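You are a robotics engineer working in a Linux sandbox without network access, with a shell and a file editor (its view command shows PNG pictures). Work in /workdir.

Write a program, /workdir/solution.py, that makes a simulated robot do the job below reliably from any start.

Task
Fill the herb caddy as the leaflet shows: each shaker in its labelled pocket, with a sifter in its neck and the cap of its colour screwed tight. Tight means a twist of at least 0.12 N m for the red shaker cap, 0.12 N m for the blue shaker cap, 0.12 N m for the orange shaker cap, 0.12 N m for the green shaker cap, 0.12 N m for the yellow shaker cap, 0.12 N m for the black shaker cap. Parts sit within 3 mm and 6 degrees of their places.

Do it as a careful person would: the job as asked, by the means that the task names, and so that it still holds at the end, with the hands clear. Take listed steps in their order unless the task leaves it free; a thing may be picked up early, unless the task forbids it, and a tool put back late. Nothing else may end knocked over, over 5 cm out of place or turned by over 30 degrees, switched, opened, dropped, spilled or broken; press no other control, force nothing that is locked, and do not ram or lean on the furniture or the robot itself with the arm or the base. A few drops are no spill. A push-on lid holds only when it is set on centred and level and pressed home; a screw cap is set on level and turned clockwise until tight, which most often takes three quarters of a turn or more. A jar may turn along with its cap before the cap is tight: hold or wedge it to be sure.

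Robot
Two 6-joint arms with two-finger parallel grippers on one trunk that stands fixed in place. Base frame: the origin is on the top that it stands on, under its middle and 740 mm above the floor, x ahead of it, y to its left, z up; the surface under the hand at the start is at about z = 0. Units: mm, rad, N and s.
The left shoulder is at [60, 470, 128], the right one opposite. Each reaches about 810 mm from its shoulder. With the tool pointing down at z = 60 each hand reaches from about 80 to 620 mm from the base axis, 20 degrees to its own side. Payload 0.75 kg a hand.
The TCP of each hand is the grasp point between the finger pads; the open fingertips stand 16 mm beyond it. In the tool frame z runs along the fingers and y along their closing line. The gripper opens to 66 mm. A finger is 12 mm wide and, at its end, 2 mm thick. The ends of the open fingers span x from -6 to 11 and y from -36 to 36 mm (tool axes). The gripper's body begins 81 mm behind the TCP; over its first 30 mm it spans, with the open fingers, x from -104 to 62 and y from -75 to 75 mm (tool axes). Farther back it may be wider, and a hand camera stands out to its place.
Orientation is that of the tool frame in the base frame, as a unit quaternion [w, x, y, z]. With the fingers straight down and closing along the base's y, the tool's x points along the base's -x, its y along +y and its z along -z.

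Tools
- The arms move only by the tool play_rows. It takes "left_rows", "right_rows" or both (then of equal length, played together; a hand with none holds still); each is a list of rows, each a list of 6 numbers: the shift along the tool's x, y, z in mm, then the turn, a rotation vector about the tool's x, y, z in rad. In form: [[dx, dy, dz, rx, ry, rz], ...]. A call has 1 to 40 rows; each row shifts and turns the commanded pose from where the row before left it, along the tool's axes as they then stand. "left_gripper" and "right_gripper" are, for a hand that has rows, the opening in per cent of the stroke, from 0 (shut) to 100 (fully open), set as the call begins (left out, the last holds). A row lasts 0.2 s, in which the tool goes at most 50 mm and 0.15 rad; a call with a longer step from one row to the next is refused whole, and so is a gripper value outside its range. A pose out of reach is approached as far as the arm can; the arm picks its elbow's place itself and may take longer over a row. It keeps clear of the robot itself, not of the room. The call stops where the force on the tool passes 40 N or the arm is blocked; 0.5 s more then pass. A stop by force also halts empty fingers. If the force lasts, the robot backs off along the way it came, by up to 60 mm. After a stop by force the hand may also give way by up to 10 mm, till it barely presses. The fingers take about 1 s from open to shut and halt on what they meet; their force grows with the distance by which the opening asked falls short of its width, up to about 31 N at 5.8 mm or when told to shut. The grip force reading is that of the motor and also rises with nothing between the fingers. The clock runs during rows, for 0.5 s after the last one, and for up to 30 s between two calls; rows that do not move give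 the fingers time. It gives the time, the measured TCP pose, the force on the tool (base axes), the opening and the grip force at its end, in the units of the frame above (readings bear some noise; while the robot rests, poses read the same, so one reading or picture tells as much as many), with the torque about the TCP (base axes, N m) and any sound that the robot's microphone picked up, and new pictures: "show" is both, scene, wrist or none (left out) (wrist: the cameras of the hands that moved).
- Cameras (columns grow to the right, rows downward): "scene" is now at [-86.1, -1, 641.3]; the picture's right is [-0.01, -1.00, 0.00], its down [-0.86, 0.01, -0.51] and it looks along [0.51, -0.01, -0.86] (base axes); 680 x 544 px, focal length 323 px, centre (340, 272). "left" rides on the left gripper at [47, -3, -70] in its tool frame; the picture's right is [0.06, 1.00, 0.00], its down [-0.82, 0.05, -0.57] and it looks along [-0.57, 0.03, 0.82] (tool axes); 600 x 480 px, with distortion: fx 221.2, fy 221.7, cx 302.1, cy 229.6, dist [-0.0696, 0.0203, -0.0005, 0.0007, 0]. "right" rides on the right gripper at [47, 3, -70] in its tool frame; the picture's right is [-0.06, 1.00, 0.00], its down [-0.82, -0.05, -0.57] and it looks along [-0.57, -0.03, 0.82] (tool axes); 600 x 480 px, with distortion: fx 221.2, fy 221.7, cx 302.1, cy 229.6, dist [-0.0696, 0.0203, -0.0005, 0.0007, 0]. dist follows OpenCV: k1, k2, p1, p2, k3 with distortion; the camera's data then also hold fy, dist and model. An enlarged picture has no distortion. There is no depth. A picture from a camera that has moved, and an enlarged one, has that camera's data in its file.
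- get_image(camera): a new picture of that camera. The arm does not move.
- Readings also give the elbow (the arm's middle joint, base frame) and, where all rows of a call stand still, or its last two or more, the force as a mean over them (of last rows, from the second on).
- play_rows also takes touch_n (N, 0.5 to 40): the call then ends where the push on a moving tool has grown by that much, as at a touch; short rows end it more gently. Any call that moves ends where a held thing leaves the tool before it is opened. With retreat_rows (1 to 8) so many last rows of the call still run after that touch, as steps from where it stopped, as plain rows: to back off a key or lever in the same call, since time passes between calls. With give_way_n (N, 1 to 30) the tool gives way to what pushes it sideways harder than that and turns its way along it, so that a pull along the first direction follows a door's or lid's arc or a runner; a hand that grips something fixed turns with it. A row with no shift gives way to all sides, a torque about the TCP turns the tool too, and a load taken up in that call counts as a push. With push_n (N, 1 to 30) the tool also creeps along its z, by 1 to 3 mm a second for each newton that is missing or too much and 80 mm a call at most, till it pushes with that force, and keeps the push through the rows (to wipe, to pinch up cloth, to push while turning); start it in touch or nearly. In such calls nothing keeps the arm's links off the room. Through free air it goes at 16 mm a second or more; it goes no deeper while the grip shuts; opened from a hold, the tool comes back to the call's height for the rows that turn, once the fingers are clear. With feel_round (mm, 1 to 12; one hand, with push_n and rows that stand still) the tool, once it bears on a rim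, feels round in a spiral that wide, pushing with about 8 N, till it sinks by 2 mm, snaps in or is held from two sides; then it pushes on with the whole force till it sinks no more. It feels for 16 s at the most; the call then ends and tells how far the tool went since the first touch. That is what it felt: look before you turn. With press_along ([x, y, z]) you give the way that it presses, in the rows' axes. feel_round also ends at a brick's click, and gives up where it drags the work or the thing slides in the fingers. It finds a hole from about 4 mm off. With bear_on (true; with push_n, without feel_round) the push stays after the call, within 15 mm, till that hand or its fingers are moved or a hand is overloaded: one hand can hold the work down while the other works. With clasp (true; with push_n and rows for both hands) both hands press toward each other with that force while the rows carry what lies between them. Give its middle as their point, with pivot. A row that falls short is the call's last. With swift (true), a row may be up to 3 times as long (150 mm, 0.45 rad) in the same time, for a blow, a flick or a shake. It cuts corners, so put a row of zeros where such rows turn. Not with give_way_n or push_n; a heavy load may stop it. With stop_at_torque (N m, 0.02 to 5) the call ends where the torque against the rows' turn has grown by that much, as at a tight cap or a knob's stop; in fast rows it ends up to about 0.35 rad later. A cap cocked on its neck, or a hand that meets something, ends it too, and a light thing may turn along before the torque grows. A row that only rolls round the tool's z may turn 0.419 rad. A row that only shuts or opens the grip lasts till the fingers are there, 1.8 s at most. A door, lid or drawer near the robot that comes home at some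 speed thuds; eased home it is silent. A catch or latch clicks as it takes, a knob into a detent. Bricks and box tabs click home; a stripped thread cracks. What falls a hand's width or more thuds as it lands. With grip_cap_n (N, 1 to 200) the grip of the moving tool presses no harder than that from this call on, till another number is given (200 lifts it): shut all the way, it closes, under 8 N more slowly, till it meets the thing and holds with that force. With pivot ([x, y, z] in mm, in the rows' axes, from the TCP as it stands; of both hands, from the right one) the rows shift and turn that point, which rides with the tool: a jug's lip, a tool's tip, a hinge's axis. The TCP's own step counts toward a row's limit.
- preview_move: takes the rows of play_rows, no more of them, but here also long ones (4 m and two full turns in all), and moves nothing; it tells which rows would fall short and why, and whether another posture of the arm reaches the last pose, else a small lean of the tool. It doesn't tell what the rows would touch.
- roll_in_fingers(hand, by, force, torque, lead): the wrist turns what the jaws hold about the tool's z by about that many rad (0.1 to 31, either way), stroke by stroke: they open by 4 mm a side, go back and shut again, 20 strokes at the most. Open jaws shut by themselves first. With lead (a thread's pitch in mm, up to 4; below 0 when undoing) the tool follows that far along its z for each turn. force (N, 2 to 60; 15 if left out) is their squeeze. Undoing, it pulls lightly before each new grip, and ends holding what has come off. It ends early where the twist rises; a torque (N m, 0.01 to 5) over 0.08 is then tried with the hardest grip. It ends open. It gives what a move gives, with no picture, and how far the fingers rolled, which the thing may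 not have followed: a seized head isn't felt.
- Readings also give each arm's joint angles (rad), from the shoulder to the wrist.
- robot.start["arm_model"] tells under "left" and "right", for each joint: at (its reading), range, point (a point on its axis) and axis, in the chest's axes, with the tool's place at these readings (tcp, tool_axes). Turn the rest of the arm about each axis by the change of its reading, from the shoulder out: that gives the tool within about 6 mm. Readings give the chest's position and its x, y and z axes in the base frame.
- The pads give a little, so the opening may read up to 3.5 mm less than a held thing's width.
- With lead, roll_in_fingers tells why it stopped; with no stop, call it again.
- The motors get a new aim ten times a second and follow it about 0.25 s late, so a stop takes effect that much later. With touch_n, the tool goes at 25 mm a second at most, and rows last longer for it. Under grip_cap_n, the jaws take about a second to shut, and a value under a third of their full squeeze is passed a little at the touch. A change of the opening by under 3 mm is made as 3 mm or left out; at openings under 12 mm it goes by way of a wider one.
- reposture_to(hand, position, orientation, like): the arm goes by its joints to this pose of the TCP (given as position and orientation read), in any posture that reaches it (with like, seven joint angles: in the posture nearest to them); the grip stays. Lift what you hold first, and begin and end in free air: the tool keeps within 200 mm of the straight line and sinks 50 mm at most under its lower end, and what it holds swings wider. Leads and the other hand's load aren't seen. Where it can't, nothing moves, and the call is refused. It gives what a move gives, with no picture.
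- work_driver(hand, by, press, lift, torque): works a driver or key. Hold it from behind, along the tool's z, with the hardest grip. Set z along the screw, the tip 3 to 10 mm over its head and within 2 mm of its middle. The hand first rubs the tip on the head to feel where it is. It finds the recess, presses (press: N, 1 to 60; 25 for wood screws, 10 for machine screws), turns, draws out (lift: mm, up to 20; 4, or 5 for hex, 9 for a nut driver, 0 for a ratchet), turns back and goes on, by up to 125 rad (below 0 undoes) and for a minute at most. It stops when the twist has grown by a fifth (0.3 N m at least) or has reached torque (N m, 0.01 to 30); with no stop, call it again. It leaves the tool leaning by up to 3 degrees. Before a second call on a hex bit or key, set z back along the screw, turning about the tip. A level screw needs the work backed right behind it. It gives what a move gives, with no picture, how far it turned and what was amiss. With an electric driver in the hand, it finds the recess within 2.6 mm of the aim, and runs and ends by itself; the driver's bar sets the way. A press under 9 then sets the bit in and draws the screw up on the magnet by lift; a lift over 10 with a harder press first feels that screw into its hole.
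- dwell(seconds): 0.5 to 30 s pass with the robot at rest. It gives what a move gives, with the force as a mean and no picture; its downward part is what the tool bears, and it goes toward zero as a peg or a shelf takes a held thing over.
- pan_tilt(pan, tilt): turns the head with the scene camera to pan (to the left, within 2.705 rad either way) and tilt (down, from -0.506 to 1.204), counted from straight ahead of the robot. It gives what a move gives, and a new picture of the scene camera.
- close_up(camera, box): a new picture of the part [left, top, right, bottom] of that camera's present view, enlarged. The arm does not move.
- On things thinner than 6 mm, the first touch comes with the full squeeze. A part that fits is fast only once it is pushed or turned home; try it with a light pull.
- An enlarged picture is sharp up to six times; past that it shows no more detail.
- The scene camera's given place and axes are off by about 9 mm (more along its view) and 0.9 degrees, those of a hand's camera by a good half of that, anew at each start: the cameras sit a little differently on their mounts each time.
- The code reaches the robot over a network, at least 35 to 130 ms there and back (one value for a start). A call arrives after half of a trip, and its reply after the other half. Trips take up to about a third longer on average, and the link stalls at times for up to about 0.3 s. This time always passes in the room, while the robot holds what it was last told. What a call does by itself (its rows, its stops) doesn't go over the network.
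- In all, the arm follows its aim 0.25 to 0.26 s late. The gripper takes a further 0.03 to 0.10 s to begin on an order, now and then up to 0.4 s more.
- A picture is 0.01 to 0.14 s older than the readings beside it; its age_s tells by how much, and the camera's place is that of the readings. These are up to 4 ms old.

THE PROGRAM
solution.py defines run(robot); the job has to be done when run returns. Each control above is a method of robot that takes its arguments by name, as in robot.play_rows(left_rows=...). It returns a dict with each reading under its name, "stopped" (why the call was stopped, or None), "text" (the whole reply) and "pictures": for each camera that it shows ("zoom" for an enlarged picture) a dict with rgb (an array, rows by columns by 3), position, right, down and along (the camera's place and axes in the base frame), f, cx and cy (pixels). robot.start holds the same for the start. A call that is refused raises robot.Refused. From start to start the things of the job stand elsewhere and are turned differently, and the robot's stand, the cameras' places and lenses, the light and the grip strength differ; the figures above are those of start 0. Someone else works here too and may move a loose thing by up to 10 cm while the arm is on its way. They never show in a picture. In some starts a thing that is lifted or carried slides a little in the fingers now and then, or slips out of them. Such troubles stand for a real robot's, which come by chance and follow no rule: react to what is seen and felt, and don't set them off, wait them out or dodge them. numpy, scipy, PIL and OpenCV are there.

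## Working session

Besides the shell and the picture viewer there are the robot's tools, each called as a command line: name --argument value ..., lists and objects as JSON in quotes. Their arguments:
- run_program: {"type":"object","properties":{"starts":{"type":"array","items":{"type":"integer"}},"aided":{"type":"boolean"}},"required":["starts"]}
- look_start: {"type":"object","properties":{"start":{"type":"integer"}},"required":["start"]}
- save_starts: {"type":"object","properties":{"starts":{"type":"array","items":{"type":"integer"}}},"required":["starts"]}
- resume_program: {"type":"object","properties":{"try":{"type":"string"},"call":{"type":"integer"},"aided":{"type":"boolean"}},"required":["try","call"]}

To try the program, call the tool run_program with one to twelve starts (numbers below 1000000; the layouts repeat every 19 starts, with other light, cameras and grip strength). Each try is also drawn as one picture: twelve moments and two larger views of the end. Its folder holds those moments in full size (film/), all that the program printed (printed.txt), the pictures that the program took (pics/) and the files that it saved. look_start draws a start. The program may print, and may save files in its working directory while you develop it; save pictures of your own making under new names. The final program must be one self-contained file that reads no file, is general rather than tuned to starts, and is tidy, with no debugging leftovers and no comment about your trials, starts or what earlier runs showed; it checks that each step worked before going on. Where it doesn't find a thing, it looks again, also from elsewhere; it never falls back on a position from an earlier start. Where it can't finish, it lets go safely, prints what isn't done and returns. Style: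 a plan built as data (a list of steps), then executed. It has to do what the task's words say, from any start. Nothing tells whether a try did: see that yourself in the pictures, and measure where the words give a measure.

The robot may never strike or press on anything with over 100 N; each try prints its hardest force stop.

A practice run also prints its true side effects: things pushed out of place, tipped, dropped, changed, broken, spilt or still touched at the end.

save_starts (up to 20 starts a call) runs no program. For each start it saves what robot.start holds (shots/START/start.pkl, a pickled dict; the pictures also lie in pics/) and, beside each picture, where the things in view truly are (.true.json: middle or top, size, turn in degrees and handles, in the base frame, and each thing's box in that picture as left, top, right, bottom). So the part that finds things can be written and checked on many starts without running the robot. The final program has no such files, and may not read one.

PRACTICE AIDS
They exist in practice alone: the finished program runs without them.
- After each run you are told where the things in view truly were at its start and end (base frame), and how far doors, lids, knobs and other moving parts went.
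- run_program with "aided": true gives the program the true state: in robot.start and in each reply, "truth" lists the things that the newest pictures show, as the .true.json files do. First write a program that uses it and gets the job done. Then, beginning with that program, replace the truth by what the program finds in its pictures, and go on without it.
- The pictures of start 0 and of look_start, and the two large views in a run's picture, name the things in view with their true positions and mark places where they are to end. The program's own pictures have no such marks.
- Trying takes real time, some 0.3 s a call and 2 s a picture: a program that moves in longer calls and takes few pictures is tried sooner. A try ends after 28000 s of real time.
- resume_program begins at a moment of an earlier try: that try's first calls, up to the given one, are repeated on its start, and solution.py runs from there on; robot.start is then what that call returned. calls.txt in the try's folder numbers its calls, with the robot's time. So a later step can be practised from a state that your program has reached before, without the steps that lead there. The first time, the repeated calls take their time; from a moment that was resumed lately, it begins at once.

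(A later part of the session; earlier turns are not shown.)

```bash
cd /workdir && cat src/p1_geometry.py src/p6_job.py
```

```text
"""Fills the herb caddy as its leaflet shows: shakers, then sifters, then caps.

Lengths are in mm and angles in rad.  A pose is a 4 x 4 matrix.  The world frame is the
base frame as the scene camera sees it; both arms are calibrated to it on the caddy's labels.
"""
import copy
from collections import deque, namedtuple
from contextlib import suppress

import cv2
import numpy as np
from scipy.optimize import least_squares
from scipy.spatial.transform import Rotation

# ------------------------------------------------------------------ the things

# The leaflet's view from above: each pocket's middle in the caddy's frame.
POCKETS = {"green": (-76, 48), "red": (0, 48), "orange": (76, 48),
           "yellow": (-76, -34), "black": (0, -34), "blue": (76, -34)}
CADDY_HALF, CADDY_TOP, POCKET_FLOOR = np.array([120.0, 85.0]), 34.0, 12.0
LABEL_HALF, LABEL_SHIFT = np.array([28.0, 8.0]), np.array([0.0, -37.6])
SHAKER_HALF, SHAKER_TOP, SHAKER_CORNER, BAND = 21.15, 74.0, 7.2, (26.4, 52.4)
HERB_HALF, HERB_CORNER, HERB_FOOT, HERB_TOP = 18.6, 7.5, 4.5, 55.4
SIFTER_RADIUS, SIFTER_TOP, SIFTER_BEVEL = 17.8, 14.0, 1.1
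HOLE_RADIUS, HOLE_RING, PLATE, PLUG_RADIUS, PLUG_BORE, PLUG_TOP = 2.0, 8.43, 2.0, 14.0, 12.4, 6.0
CAP_RADIUS, CAP_BORE, CAP_TOP, CAP_BEVEL, THREAD_PITCH = 21.9, 19.5, 22.4, 1.5, 4.0
# How high a sifter's foot stands in its shaker, which is also where a cap meets the thread; and a tight cap's.
NECK, SCREWED_DOWN = 68.0, 63.0


class Trouble(Exception):
    """A step cannot be finished."""


# ------------------------------------------------------------------ geometry

UP = np.array([0.0, 0.0, 1.0])
DOWN = np.diag([-1.0, 1.0, -1.0])


def turn(vector):
    return Rotation.from_rotvec(vector).as_matrix()


def turn_of(rotation):
    return Rotation.from_matrix(rotation).as_rotvec()


def pose(rotation=None, place=(0, 0, 0)):
    T = np.eye(4)
    if rotation is not None:
        T[:3, :3] = rotation
    T[:3, 3] = place
    return T


def inverse(T):
    return pose(T[:3, :3].T, -T[:3, :3].T @ T[:3, 3])


def carried(T, points):
    return np.asarray(points, float) @ T[:3, :3].T + T[:3, 3]


def nudge(step):
    """The pose given by a shift and a rotation vector."""
    return pose(turn(step[3:]), step[:3])


def nudge_of(T):
    return np.r_[T[:3, 3], turn_of(T[:3, :3])]


def shifted(T, by):
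    return pose(None, by) @ T


def raised(T, z):
    """The same pose, at this height at least."""
    return shifted(T, max(z - T[2, 3], 0) * UP)


def way_between(T, target):
    """The shift and the turn, in world axes, that lead from one pose to another."""
    return np.r_[target[:3, 3] - T[:3, 3], turn_of(target[:3, :3] @ T[:3, :3].T)]


def standing(place, yaw=0.0):
    """The pose of an upright thing whose foot is at this place."""
    return pose(turn(yaw * UP), place)


def pointing_down(place, yaw):
    """A vertical tool pose; its camera looks along the heading yaw."""
    return pose(turn(yaw * UP) @ DOWN, place)


def yaw_of(T):
    """The heading of a thing, or of a tool that points down."""
    return float(np.arctan2(-T[0, 1], T[1, 1]))


def tilt_of(T):
    return float(np.arccos(np.clip(abs(T[2, 2]), 0, 1)))


def slant_of(T):
    """How far a thing is from upright; pi when it is upside down."""
    return float(np.arccos(np.clip(T[2, 2], -1, 1)))


def about(point, rotation):
    """The motion that turns things round a point."""
    return pose(rotation, point - rotation @ point)


def wrapped(angle, period=2 * np.pi):
    return (angle + period / 2) % period - period / 2


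def heading(angle):
    """Level unit vectors for one angle or for many."""
    angle = np.asarray(angle, float)
    return np.stack([np.cos(angle), np.sin(angle), 0 * angle], -1)


def bearing(vector):
    return float(np.arctan2(vector[1], vector[0]))


def apart(a, b):
    """The level distance between places."""
    return np.linalg.norm(np.asarray(a)[..., :2] - np.asarray(b)[..., :2], axis=-1)


def at_height(flat, z):
    flat = np.asarray(flat, float)[..., :2]
    return np.concatenate([flat, np.full(flat.shape[:-1] + (1,), z)], -1)


def grid(xs, ys):
    return np.stack(np.meshgrid(xs, ys, indexing="ij"), -1).astype(float)


def ramp(value, low, high):
    return np.clip((value - low) / (high - low), 0, 1)


# ------------------------------------------------------------------ the job

# Each part's way in: how far above its place the last look is taken, the rim is met and nothing can catch
# any more; and how far past its place it is pressed.
Entry = namedtuple("Entry", "view rim inside press")
ENTRIES = {"shaker": Entry(40.0, 20.5, 17.0, 3.0), "sifter": Entry(32.0, 6.0, 3.2, 4.0),
           "cap": Entry(35.0, 14.0, 10.0, 4.0)}
EASY_REACH, WORKING_REACH, LONGEST_SLIDE = 549.0, 557.0, 42.0
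# Twists as the wrist reads them, its own friction included; 0.12 N m is asked for.
FIRM, TIGHT = 0.18, 0.3
# How far the wrist rolls, and how far a tight cap is turned back to square its shaker in the pocket.
WRIST_STOP, POCKET_PLAY = 2.85, 0.125


class Job(Hands):
    """The steps of the plan; each can be called again after a trouble."""

    def __init__(self, robot):
        super().__init__(robot)
        self.slid = np.zeros(3)
        self.doubted = None
        self.tight = set()

    def reach_to(self, places):
        """How far the nearer arm has to reach to each place."""
        return np.min([arm.chain.radius(places) for arm in self.arms], 0)

    # -- the caddy

    def best_slide(self):
        """The shift over bare table that brings the caddy's open pockets within easy reach."""
        pockets = np.array([self.pocket(colour)[:3, 3] for colour in POCKETS if colour not in self.tight])
        ring = grid(*[np.linspace(-half - 7, half + 7, 25) for half in CADDY_HALF])
        ring = carried(self.caddy, at_height(np.vstack([ring[0], ring[-1], ring[:, 0], ring[:, -1]]), 0))
        eye = self.overview.camera[:3, 3]

        def cost(shift):
            swept = np.vstack([ring + shift, ring + shift / 2])
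            swept = swept[np.minimum(self.caddy_gap(swept), self.caddy_gap(swept + (eye - swept) * CADDY_TOP / eye[2])) > 4]
            blocked = shift.any() and not self.bare(swept).all()
            return 10 * max(self.reach_to(pockets + shift).max() - EASY_REACH, 0) + np.linalg.norm(shift) + 1e4 * blocked

        shifts = at_height(grid(np.arange(-42, 1, 3), np.arange(-42, 43, 3)).reshape(-1, 2), 0)
        return min((shift for shift in shifts if np.linalg.norm(self.slid + shift) <= LONGEST_SLIDE), key=cost)

    def draw_caddy_near(self):
        """Slides the caddy a little, if a pocket is beyond both arms' reach, by a wall or a shaker in it."""
        if all(self.reach_to(self.pocket(colour)[:3, 3]) < WORKING_REACH for colour in POCKETS if colour not in self.tight):
            return
        shift = self.best_slide()
        if np.linalg.norm(shift) < 5:
            return
        if ("shaker", "red") in self.seated:
            handle = standing((*POCKETS["red"], POCKET_FLOOR + GRASPS["shaker"].height))
        else:
            handle = standing((*np.mean([POCKETS["red"], POCKETS["black"]], 0), CADDY_TOP - 13 + TIP))
        arm = self.use(self.nearer_arm(carried(self.caddy, handle[:3, 3])))
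        own = min((0, np.pi), key=lambda own: abs(arm.chain.roll_for(self.caddy[:3, 3], yaw_of(self.caddy) + own)))
        handle = handle @ pointing_down(3 * heading(own), own)
        for height in (SAFE_HEIGHT + 20, handle[2, 3] + 30):
            arm.travel(raised(self.caddy @ handle, height), SAFE_HEIGHT, 56)
            self.check_caddy(arm)
        arm.move(self.caddy @ handle, speed=12)
        arm.grip(0)
        if not 33 < arm.opening < 46:
            raise Trouble("the fingers did not close on the caddy")
        before, tool = self.caddy, arm.tool
        lead = shift
        for _ in range(5):
            arm.move(shifted(tool, lead), speed=5, free=False)
            left = shift - at_height(arm.tool[:3, 3] - tool[:3, 3], 0)
            if left @ shift < 2.5 * np.linalg.norm(shift):
                break
            lead = lead + 0.7 * left
        self.caddy = shifted(before, at_height(arm.tool[:3, 3] - tool[:3, 3], 0))
        self.slid += at_height(self.caddy[:3, 3] - before[:3, 3], 0)
        self.let_go(arm)
        self.check_caddy(arm)

    # -- bringing a part

    def fetch(self, kind, colour):
        """Takes a part into a hand that reaches its pocket, by way of the table if it lies too far off."""
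        self.draw_caddy_near()
        pocket = self.pocket(colour)[:3, 3]
        able = [arm for arm in self.arms if arm.chain.radius(pocket) < WORKING_REACH] or [self.nearer_arm(pocket)]

        def taker(thing):
            arms = [arm for arm in able if arm.chain.radius(place_of(thing)) < PICKING_REACH]
            return min(arms or self.arms, key=lambda arm: arm.chain.radius(place_of(thing)))

        holder = next((arm for arm in self.arms if arm.held), None)
        if holder is None:
            things = [thing for thing in self.loose if thing.kind == kind and thing.colour in (colour, None)]
            if not things:
                raise Trouble(f"no {kind} is to be found")
            takers = [taker(thing) for thing in things]
            thing = min(things, key=lambda thing: (slant_of(thing.pose) > 0.1, taker(thing) not in able,
                                                   -takers.count(taker(thing)), apart(place_of(thing), pocket)))
            holder = taker(thing)
            self.pick(holder, thing)
        for _ in range(3):
            if holder in able and not askew(holder.held):
                return self.use(holder)
            thing = self.set_down(holder, self.arms)
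            holder = taker(thing)
            self.pick(holder, thing)
        raise Trouble(f"the {kind} cannot be brought to its place")

    # -- putting it in

    def note_shaker(self, colour, seen):
        """Keeps where a shaker stands, as far as its pocket's play allows."""
        seat = inverse(self.caddy) @ seen
        place = POCKETS[colour] + np.clip(seat[:2, 3] - POCKETS[colour], -2.5, 2.5)
        self.seated["shaker", colour] = standing(at_height(place, POCKET_FLOOR), yaw_of(seat))

    def check_shaker(self, arm, colour):
        """Measures where a shaker stands in its pocket, if enough of it shows."""
        shaker = self.caddy @ self.seated["shaker", colour]
        view = self.towards(arm, arm.look(carried(shaker, 1.2 * body_of("shaker"))), shaker[:3, 3])
        fit = find_near(view, "shaker", colour, shaker, 2, IN_POCKET)
        if fit is not None:
            self.note_shaker(colour, fit.pose)

    def insert(self, arm, colour):
        """Lowers the held part into its place, and keeps hold of it."""
        kind = arm.held.kind
        place = self.seat_for(kind, colour)
        yaw = self.carry(arm, place, ENTRIES[kind].view, place[:3, 3] - self.caddy[:3, 3])
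        for attempt in range(5):
            self.check_caddy(arm)
            if kind != "shaker":
                self.check_shaker(arm, colour)
            if not self.check_held(arm, doubted=attempt > 0) or askew(arm.held):
                raise Trouble(f"the {kind} does not sit well in the fingers")
            place = self.seat_for(kind, colour)
            if self.lower(arm, place, self.wind_up(arm) if kind == "cap" else yaw, feel=attempt > 1):
                self.seat(kind, colour, yaw_of(arm.tool @ arm.held.pose))
                return
            arm.relax()
            arm.move(raised(arm.tool, self.holding(arm, place, yaw, ENTRIES[kind].view)[2, 3]), speed=10, free=False)
            arm.move(self.holding(arm, place, yaw, ENTRIES[kind].view))
        raise Trouble(f"the {kind} does not go in")

    def lower(self, arm, place, yaw, feel):
        """Centres the held part over the rim and lets it in, if need be by feeling round; True if it is home."""
        entry = ENTRIES[arm.held.kind]

        def height():
            return (arm.tool @ arm.held.pose)[2, 3] - place[2, 3]

        def below(level):
            return height() < level and apart((arm.tool @ arm.held.pose)[:3, 3], place[:3, 3]) < 6

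        hover = arm.over(self.holding(arm, place, yaw, entry.rim), 5)
        arm.move(hover, speed=10)
        arm.settle(hover, arm.held.pose[:3, 3], level=0.6)
        for depth in (1, 3, 5.5):
            if not below(entry.inside):
                arm.dip(height() - entry.inside + depth)
        if feel and not below(entry.inside):
            arm.let_feel(arm.rows([STILL] * 3, push_n=10, feel_round=3))
            arm.relax()
        if not below(entry.inside):
            return False
        if height() > 7:
            arm.move(arm.over(self.holding(arm, place, yaw), 3), speed=6, free=False)
        for _ in range(4):
            before = height()
            arm.dip(min(before, 6) + entry.press)
            if not 2.5 < height() < before - 2:
                break
        if arm.held.kind != "shaker":
            self.check_held(arm)
        return below(3.5) and slant_of(arm.tool @ arm.held.pose) < 0.12

    def confirm(self, arm, kind, colour):
        """Looks whether a part that has been let go sits in its place, and gives its pose.

        After a second look in vain the part is taken out again or, if it is not seen, counts as loose;
        only a cap that was felt to be tight is left as it is.
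        """
        caddy = self.fit_caddy(arm, arm.look(), on_table(self.caddy), NEAR_BY)
        self.caddy = self.caddy if caddy is None else caddy
        place = self.caddy @ self.seated[kind, colour]
        seen = self.sight(arm, Thing(kind, colour, place), 10, STANDING)
        again, self.doubted = self.doubted == (kind, colour), None
        if seen and sits(seen, place):
            if kind == "shaker":
                self.note_shaker(colour, seen.pose)
            return seen.pose
        if not again:
            self.doubted = kind, colour
            self.seek_caddy(arm)
        elif colour in self.tight:
            return place
        else:
            del self.seated[kind, colour]
            if seen:
                self.pick(arm, seen._replace(colour=None if kind == "sifter" else colour))
        raise Trouble(f"the {kind} does not sit in its place")

    def is_seated(self, kind, colour):
        """Whether a part is in its place; first, with empty hands, all that is missing is sought."""
        if not any(arm.held for arm in self.arms):
            self.search()
        return (kind, colour) in self.seated

    def put_in(self, kind, colour):
        if not self.is_seated(kind, colour):
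            arm = self.fetch(kind, colour)
            self.insert(arm, colour)
            self.let_go(arm)
        else:
            arm = self.hover_over(colour)
        self.confirm(arm, kind, colour)

    def hover_over(self, colour):
        pocket = self.pocket(colour)[:3, 3]
        arm = self.use(self.nearer_arm(pocket))
        roll = np.clip(arm.chain.roll_for(pocket, bearing(pocket - self.caddy[:3, 3])), -FULL_ROLL, FULL_ROLL)
        yaw = bearing(pocket - arm.chain.shoulder) + roll
        arm.travel(pointing_down(at_height(pocket, SAFE_HEIGHT), yaw), SAFE_HEIGHT, STROKE)
        return arm

    # -- screwing a cap

    def wind_up(self, arm):
        """Rolls the free hand back as far as it goes; gives its heading."""
        arm.roll(-FULL_ROLL - arm.wrist, 0.35)
        return yaw_of(arm.tool)

    def nip_up(self, arm):
        """Turns on in small steps, reading the twist at rest; True once it is well over what is asked."""
        firm = 0
        for step in range(16):
            if arm.wrist > WRIST_STOP + 0.06 or step > 5 and not firm:
                break
            arm.roll(0.025, 0.025)
            firm += arm.twist > FIRM
            if firm >= (2 if arm.twist > TIGHT else 8):
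                return True
        return False

    def twist(self, arm, colour):
        """Turns a gripped cap until it is tight or the wrist can go no farther, and lets go of it."""
        start, seat = arm.wrist, self.seated["cap", colour]
        for _ in range(5):
            if arm.wrist > WRIST_STOP - 0.05 or not fingers_on(arm, "cap"):
                break
            arm.roll(min(3.8, WRIST_STOP - arm.wrist), 0.1, THREAD_PITCH, stop_at_torque=0.1)
            if (arm.reply["stopped"] or arm.twist > FIRM) and self.nip_up(arm):
                self.tight.add(colour)
                arm.roll(-POCKET_PLAY, 0.05)
                break
        sunk = np.inf if colour in self.tight else THREAD_PITCH * (arm.wrist - start) / (2 * np.pi)
        self.seated["cap", colour] = shifted(seat, -min(sunk, seat[2, 3] - POCKET_FLOOR - SCREWED_DOWN) * UP)
        self.let_go(arm, STROKE)

    def screw_on(self, colour):
        if not self.is_seated("cap", colour):
            arm = self.fetch("cap", colour)
            self.insert(arm, colour)
            arm.held = None
            self.twist(arm, colour)
        else:
            arm = self.hover_over(colour)
        for _ in range(4):
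            seen = self.confirm(arm, "cap", colour)
            if colour in self.tight:
                return
            self.close_on(arm, Thing("cap", colour, standing(seen[:3, 3])), self.wind_up(arm))
            if self.seated["cap", colour][2, 3] > POCKET_FLOOR + NECK - 1:
                arm.dip(ENTRIES["cap"].press)
            self.twist(arm, colour)
        raise Trouble("the cap does not get tight")

    # -- troubles and the end

    def recover(self, afresh):
        """Frees the hands and looks at everything anew; a thing still held is set down only to start afresh."""
        for arm in self.arms:
            if arm.held:
                arm.move(raised(arm.tool, SAFE_HEIGHT - TIP + arm.load[:, 2].max()), speed=20, free=False)
            else:
                self.let_go(arm)
        self.survey()
        if afresh:
            self.clear_hands()

    def clear_hands(self):
        """Leaves both hands empty and clear of the work."""
        for arm in self.arms:
            if arm.held:
                self.set_down(arm, [arm])
            self.park(arm)


ORDER = ("orange", "red", "green", "blue", "black", "yellow")
Step = namedtuple("Step", "words action arguments")
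PLAN = ([Step("find the caddy and its parts", Job.survey, ())]
        + [Step(f"calibrate the {side} arm", Job.calibrate, (side,)) for side in ("right", "left")]
        + [Step("look for any part that the head did not find", Job.search, ())]
        + [Step(f"stand the {colour} shaker in its pocket", Job.put_in, ("shaker", colour)) for colour in ORDER]
        + [Step(f"put a sifter in the {colour} shaker", Job.put_in, ("sifter", colour)) for colour in ORDER]
        + [Step(f"screw the {colour} cap tight", Job.screw_on, (colour,)) for colour in ORDER]
        + [Step("clear the hands", Job.clear_hands, ())])
ATTEMPTS = 7


def carry_out(job, step):
    """Tries a step, again after each trouble; True once it has worked."""
    for attempt in range(ATTEMPTS):
        try:
            if attempt:
                job.recover(afresh=attempt > 1)
            step.action(job, *step.arguments)
            return True
        except (Trouble, job.robot.Refused) as trouble:
            print(f"{step.words}: {trouble}")
    return False


def run(robot):
    job = Job(robot)
    for number, step in enumerate(PLAN):
        if not carry_out(job, step):
            carry_out(job, PLAN[-1])
            print("Not done: " + "; ".join(step.words for step in PLAN[number:-1]))
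            return
    print("The caddy is filled.")
```

```bash
cd /workdir && cat src/p4_bench.py
```

```text
# ------------------------------------------------------------------ what stands where

Thing = namedtuple("Thing", "kind colour pose")
Post = namedtuple("Post", "place radius top")

ZONES = [((60, -250), (560, 250)), ((60, 90), (560, 530)), ((60, -530), (560, -90))]
PARKING, SAFE_HEIGHT, MARGIN, TRAY_RIM = np.array([300.0, 400.0, 220.0]), 132.0, 12.0, 16.0
MAST, MAST_RADIUS = (0, 0), 35.0
# The views that calibrate an arm: distance, roll, lean outward and sideways.
CALIBRATION_VIEWS = [(190, 0, (0, 0)), (230, -0.9, (0, 0.25)), (200, -1.8, (0, 0)), (240, -2.6, (0.2, -0.2)),
                     (180, -0.3, (-0.2, -0.25)), (240, 0.8, (0.35, 0)), (190, 1.6, (0, 0.15)), (230, 2.6, (0, 0))]
# Where the left hand looks for what the head does not find; the right one does so on its own side.
LOOKOUTS = [(200, 90), (400, 90), (450, 280), (250, 280), (400, 460)]
SEARCH_ROLLS = (0.0, 2.0, -2.0)
# How far a pose may be from what is expected: a shift and a turn.
UNCALIBRATED = (30, 30, 15, 0.1, 0.1, 0.2)
FROM_AFAR = (8, 8, 2.5, 0.006, 0.006, 0.2)
STANDING = (8, 8, 2.5, 0.004, 0.004, 0.2)
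LYING = (8, 8, 3.0, 0.05, 0.05, 0.2)
NEAR_BY = (3, 3, 0.7, 0.002, 0.002, 0.02)
IN_POCKET = (0.8, 0.8, 0.4, 0.004, 0.004, 0.04)
FALLEN = (8, 8, 8, 0.25, 0.25, 0.25)
FALLEN_AFAR = (4, 4, 4, 0.1, 0.1, 0.1)


def bodies_of(things):
    return [carried(thing.pose, body_of(thing.kind)) for thing in things]


def place_of(thing):
    return middle_of(thing.kind, thing.pose)


def doubt_of(thing):
    """How far a loose thing may be from where it was last seen."""
    if slant_of(thing.pose) > LEANING:
        return FALLEN
    return STANDING if slant_of(thing.pose) < 0.04 else LYING


def pitch_of(seat):
    """How far a held thing's top is turned from the wrist towards the hand's camera."""
    return float(np.arctan2(seat[0, 2], -seat[2, 2]))


def askew(held):
    return abs(pitch_of(held.pose)) > 0.15


def fingers_on(arm, kind):
    """Whether the shut fingers stand as far apart as such a thing is wide."""
    return abs(arm.opening + 1.5 - KINDS[kind].width) < 4


def on_table(T):
    return standing(at_height(T[:3, 3], 0), yaw_of(T))


def sits(thing, place):
    """Whether a thing, as it is seen, stands level at this place and not above it."""
    return (apart(thing.pose[:3, 3], place[:3, 3]) < (6 if thing.kind == "cap" else 4.5)
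            and thing.pose[2, 3] < place[2, 3] + 3.5 and slant_of(thing.pose) < 0.14)


class Bench:
    """The arms, and what is known of the things on the table."""

    def __init__(self, robot):
        self.robot = robot
        self.arms = [Arm(robot, side) for side in ("right", "left")]
        self.levelling = None
        self.overview = None
        self.caddy = None
        self.loose = []
        self.seated = {}
        self.hints = []
        self.mistaken = []
        self.bumps = []
        self.balked = []
        self.calibration_views = deque(CALIBRATION_VIEWS)
        self.search_rolls = deque(SEARCH_ROLLS)

    def nearer_arm(self, place):
        return min(self.arms, key=lambda arm: arm.chain.radius(place))

    # -- looking from the head

    def park(self, arm):
        place = PARKING * arm.mirror
        if np.linalg.norm(arm.tool[:3, 3] - place) > 25:
            arm.travel(pointing_down(place, bearing(place - arm.chain.shoulder)), 180)

    def use(self, arm):
        """Gets the other arm out of this one's way."""
        for other in self.arms:
            if other is not arm:
                self.park(other)
        return arm

    def scene(self, zone=None):
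        """A picture of the scene camera, or a close-up of a zone of the table."""
        if zone is None:
            picture = self.robot.get_image(camera="scene")["pictures"]["scene"]
        else:
            box = self.overview.box_round(at_height(grid(*zip(*zone)), 20))
            picture = self.robot.close_up(camera="scene", box=box)["pictures"]["zoom"]
        gains = balance_of(picture["rgb"])
        levelling = np.eye(4) if self.levelling is None else self.levelling
        return View(picture, levelling @ camera_pose(picture), np.ones(3) if gains is None else gains)

    def survey(self):
        """Finds the caddy and all loose things anew, with both arms out of the way."""
        for arm in sorted(self.arms, key=lambda arm: abs(arm.tool[1, 3])):
            self.park(arm)
        self.overview = self.scene()
        views = [self.scene(ZONES[0])]
        if not self.seated:
            self.sight_caddy(views[0])
        views += [self.scene(zone) for zone in ZONES[1:]]
        self.loose, self.hints = [], self.loose
        self.gather([(view, *zone, 2.0) for view, zone in zip(views, ZONES)], FROM_AFAR, FALLEN_AFAR)

    def missing(self):
        """The parts that are neither known on the table, nor in a hand, nor in their places."""
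        known = [thing[:2] for thing in self.loose + self.things_in_caddy() + [arm.held for arm in self.arms if arm.held]]
        parts = [(kind, colour) for kind in ("shaker", "cap") for colour in POCKETS if (kind, colour) not in known]
        return parts + [("sifter", None)] * (sum(kind == "sifter" for kind, _ in known) < len(POCKETS))

    def gather(self, sights, upright, fallen):
        """Notes the missing parts that plainly stand in some views, each given with two corners and a floor.

        What else is like a missing part, in the rest of the views, is kept as a hint.
        """
        def fits(finder, part, doubt, known):
            found = []
            for view, low, high, floor in sights:
                hidden = [body for body in bodies_of(known) if floor < 50 or body[:, 2].max() > floor + 15]
                found += finder(view.without(hidden), *part, low, high, doubt, floor)
            return sorted(found, key=backing, reverse=True)

        standing_fits = {part: fits(find, part, upright, self.things_in_caddy()) for part in self.missing()}
        for part, found in standing_fits.items():
            for fit in found:
                if fit.seen > 0.7 and self.is_new(Thing(*part, fit.pose)):
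                    self.note(Thing(*part, fit.pose))
        for part in self.missing():
            found, hints = standing_fits[part] + fits(find_fallen, part, fallen, self.things_in_caddy() + self.loose), []
            for fit in sorted(found, key=likelihood, reverse=True):
                if len(hints) < 3 and self.is_new(Thing(*part, fit.pose), self.mistaken + hints):
                    hints.append(Thing(*part, fit.pose))
            self.hints += hints

    def is_new(self, thing, tried=()):
        """Whether a thing is a missing part, at a place where one can lie and none is known or has been tried."""
        taken = self.loose + [other for other in self.things_in_caddy() if other.kind == thing.kind]
        taken += [other for other in tried if other[:2] == thing[:2]]
        return (thing[:2] in self.missing() and self.can_lie(thing)
                and all(np.linalg.norm(place_of(thing) - place_of(other)) > 22 for other in taken))

    def can_lie(self, thing):
        """Whether a thing at this pose would rest on the table or the caddy, clear of the robot."""
        place, bottom = place_of(thing), bottom_of(thing.kind, thing.pose)
        lowest = POCKET_FLOOR if self.caddy_gap(place) < 0 else 0
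        highest = POCKET_FLOOR + SCREWED_DOWN + CAP_TOP if self.caddy_gap(place) < 10 else TRAY_RIM
        return (lowest - 6 < bottom < highest + 6
                and all(apart(place, post.place) > post.radius for post in self.own_posts()))

    def note(self, thing):
        """Keeps a found part: as seated if it has fallen into its place, or else as loose."""
        kind = thing.kind
        below = {"sifter": "shaker", "cap": "sifter"}.get(kind)
        for colour in POCKETS if kind == "sifter" else [thing.colour]:
            if (below is None or (below, colour) in self.seated) and sits(thing, self.seat_for(kind, colour)):
                self.seat(kind, colour, yaw_of(thing.pose))
                return
        self.loose.append(thing)

    def seat(self, kind, colour, yaw):
        self.seated[kind, colour] = inverse(self.caddy) @ standing(self.seat_for(kind, colour)[:3, 3], yaw)

    def forget(self, thing):
        self.loose = [other for other in self.loose if other is not thing]

    def sight_caddy(self, view):
        """Finds the empty caddy; the first time, its level top sets the scene camera straight."""
        first = self.levelling is None
        fits = find(view, "caddy", None, *ZONES[0], (30, 30, 12, 0.02, 0.02, 0.2) if first else STANDING, 0.0)
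        if not fits:
            raise Trouble("the caddy is not to be seen")
        seen = fits[0].pose
        if first:
            eye = view.camera[:3, 3]
            rotation = turn(yaw_of(seen) * UP) @ seen[:3, :3].T
            levelling = pose(rotation, eye - rotation @ eye)
            self.levelling = shifted(levelling, -(levelling @ seen)[2, 3] * UP)
            seen = self.levelling @ seen
            for each in (view, self.overview):
                each.camera = self.levelling @ each.camera
        self.caddy = on_table(seen)

    # -- looking from the hand

    def calibrate(self, side):
        """Learns the errors of an arm's readings from the caddy's labels, seen from several sides."""
        arm = self.use(next(arm for arm in self.arms if arm.side == side))
        chain, sightings, missed = arm.chain, [], 0
        for view in list(self.calibration_views):
            arm.travel(chain.looking_at(self.caddy[:3, 3] + CADDY_TOP * UP, *view), SAFE_HEIGHT)
            view, errors = arm.look(), chain.errors
            fit = find_near(view, "caddy", None, self.caddy, 50, UNCALIBRATED)
            sighting = fit and (arm.joints, inverse(view.camera) @ fit.pose, fit.firmness)
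            if fit and chain.fit_errors([*sightings, sighting], self.caddy) < 6:
                sightings.append(sighting)
            else:
                chain.errors, missed = errors, missed + 1
            if missed > 2:
                chain.errors = np.zeros_like(errors)
                self.calibration_views.rotate(-2)
                raise Trouble(f"the {arm.side} hand does not see the caddy where it was")

    def towards(self, arm, view, place, things=None):
        """The view, masked where a held thing, or a thing nearer than this place, is in the way."""
        eye = view.camera[:3, 3]
        if things is None:
            things = [thing for thing in self.loose + self.things_in_caddy()
                      if 25 < apart(place_of(thing), place) and apart(place_of(thing), eye) < apart(place, eye)]
        held = [arm.held._replace(pose=arm.tool @ arm.held.pose)] if arm.held else []
        return view.without(bodies_of(things + held))

    def examine(self, arm, thing):
        """A thing as the hand's camera finds it near its known place, however it lies, or None; and the view."""
        kind, colour, T = thing
        place = place_of(thing)
        view = self.towards(arm, arm.look(place + 55 * heading(np.arange(8) * np.pi / 4)), place)
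        stood, floor = slant_of(T) < 0.04, bottom_of(kind, T) if self.caddy_gap(place) < 0 else 2.0
        fit = find_tipped(view, kind, colour, T if stood else standing(at_height(place, floor)), 20, STANDING)
        stands = fit and slant_of(fit.pose) < 0.04 and fit.seen >= CLEARLY_SEEN[kind]
        if kind == "cap" or not (stood and stands):
            others = find_fallen(view, kind, colour, place[:2] - 30, place[:2] + 30, FALLEN, floor, None if stood else T)
            others = [other for other in others if self.can_lie(thing._replace(pose=other.pose))
                      and (kind != "sifter" or other.seen >= 0.75) and (not stands or slant_of(other.pose) > 1)]
            if others and (fit is None or backing(others[0]) > 1.1 * backing(fit)):
                fit = others[0]
        if fit and kind == "cap" and tilt_of(fit.pose) < LEANING:
            fit = fit._replace(pose=right_way_up(view, fit.pose))
        return fit and thing._replace(pose=fit.pose), view

    def sight(self, arm, thing, within, doubt):
        """A thing as a close-up of the hand's camera shows it within some mm of its known pose, or None."""
        view = arm.look(carried(thing.pose, (1 + within / 20) * body_of(thing.kind) * [1, 1, 0.8]))
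        fit = find_tipped(self.towards(arm, view, place_of(thing)), *thing, within, doubt)
        return fit and thing._replace(pose=fit.pose)

    def fit_caddy(self, arm, view, guess, doubt):
        """The caddy's pose as the hand sees it between the things in it, or None."""
        view = self.towards(arm, view, guess[:3, 3], self.loose + self.things_in_caddy(guess))
        fit = fit_outline(view, "caddy", None, guess, doubt, (6, 4, 3, 2, 1.2, 0.8))
        return fit.pose if fit.seen >= LEAST_SEEN["caddy"] and fit.count >= 30 else None

    def check_caddy(self, arm):
        """Corrects the caddy's pose to what this hand sees; if it has gone, seeks it from higher up."""
        seen = self.fit_caddy(arm, arm.look(), on_table(self.caddy), NEAR_BY)
        if seen is None:
            self.seek_caddy(arm)
            raise Trouble("the caddy was not where it had been")
        self.caddy = seen

    def seek_caddy(self, arm):
        place = self.caddy[:3, 3]
        for roll in (0, 1.5, -1.5):
            arm.travel(arm.chain.looking_at(place, 310, roll), 180)
            view = arm.look()
            for rough in spot_caddy(view, None, place[:2] - 120, place[:2] + 120, 0.0):
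                seen = self.fit_caddy(arm, view, rough, STANDING)
                if seen is not None:
                    self.caddy = seen
                    return

    def check_held(self, arm, doubted=False):
        """Measures how the held thing sits in the fingers; False if it is felt there but not made out."""
        kind, colour, seat = arm.held
        view = arm.look(carried(arm.tool @ seat, 1.25 * body_of(kind)))
        fit = find_held(view, kind, colour, arm.tool @ seat, arm.tool, 1.1 if doubted or askew(arm.held) else 1.4)
        if fit is not None:
            arm.held = Thing(kind, colour, inverse(arm.tool) @ fit.pose)
        return fit is not None

    # -- room

    def things_in_caddy(self, caddy=None):
        caddy = self.caddy if caddy is None else caddy
        return [Thing(kind, colour, caddy @ seat) for (kind, colour), seat in self.seated.items()]

    def pocket(self, colour):
        return self.caddy @ standing((*POCKETS[colour], POCKET_FLOOR))

    def seat_for(self, kind, colour):
        if kind == "shaker":
            return self.pocket(colour)
        return standing(carried(self.caddy @ self.seated["shaker", colour], NECK * UP))

    def caddy_gap(self, points):
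        """How far points are from the caddy, seen from above; below zero within it."""
        beyond = np.abs(carried(inverse(self.caddy), points)[..., :2]) - CADDY_HALF
        return np.linalg.norm(np.maximum(beyond, 0), axis=-1) + np.minimum(beyond.max(-1), 0)

    def own_posts(self):
        """Upright cylinders round the robot's mast and the feet of its arms."""
        feet = [Post(arm.chain.shoulder, *size) for arm in self.arms for size in ((80, 180), (112, 22))]
        return [Post(MAST, MAST_RADIUS, 700), Post(MAST, 50, 20), *feet]

    def posts(self):
        """Upright cylinders round all that stands on the table."""
        posts = self.own_posts() + self.bumps
        things = self.loose + self.things_in_caddy()
        for thing, body in zip(things, bodies_of(things)):
            posts.append(Post(place_of(thing), apart(body, place_of(thing)).max(), body[:, 2].max()))
        return posts

    def clearance(self, points, but):
        """The least gap between these points and all things except the ones at one place."""
        gaps = [np.maximum(self.caddy_gap(points), points[:, 2] - CADDY_TOP)]
        gaps += [np.maximum(apart(points, post.place) - post.radius, points[:, 2] - post.top)
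                 for post in self.posts() if but is None or apart(post.place, but) > 15]
        return float(np.min(gaps))

    def headroom(self, arm, places):
        """How high the TCP has to be at each place for the hand and its load to pass over all there."""
        rings = [(np.hypot(*arm.load[:, :2].T).max(), arm.load[:, 2].max())]
        rings += [(np.hypot(x, y), z) for x, y, z in hand(arm.opening) if y >= 0]
        anywhere = max([TRAY_RIM] + [KINDS[kind].top + 4 for kind, _ in self.missing()])
        tops = [(self.caddy_gap(places), CADDY_TOP), (np.zeros(len(places)), anywhere)]
        tops += [(apart(places, post.place) - post.radius, post.top) for post in self.posts()]
        return MARGIN + np.max([np.where(gap < radius + MARGIN, top + depth, 0)
                                for gap, top in tops for radius, depth in rings], 0)

    def bare(self, points):
        """Whether the last survey showed bare table at each of these points."""
        return self.overview.share("table", points) > 0.4

    def open_table(self, points):
        """How far each point is from the nearest spot that is not bare table, such as a tray's rim."""
        corner, cell = np.array([-120, -600]), 4
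        spots = at_height(grid(np.arange(corner[0], 600, cell), np.arange(corner[1], 600, cell)), 0)
        bare = cv2.medianBlur((self.bare(spots) & self.bare(spots + TRAY_RIM * UP)).astype(np.uint8), 3)
        gaps = cell * cv2.distanceTransform(np.pad(bare, 1), cv2.DIST_L2, 5)[1:-1, 1:-1]
        i, j = np.moveaxis(np.clip(np.round((points[..., :2] - corner) / cell), 0, np.array(bare.shape) - 1), -1, 0)
        return gaps[i.astype(int), j.astype(int)]
```

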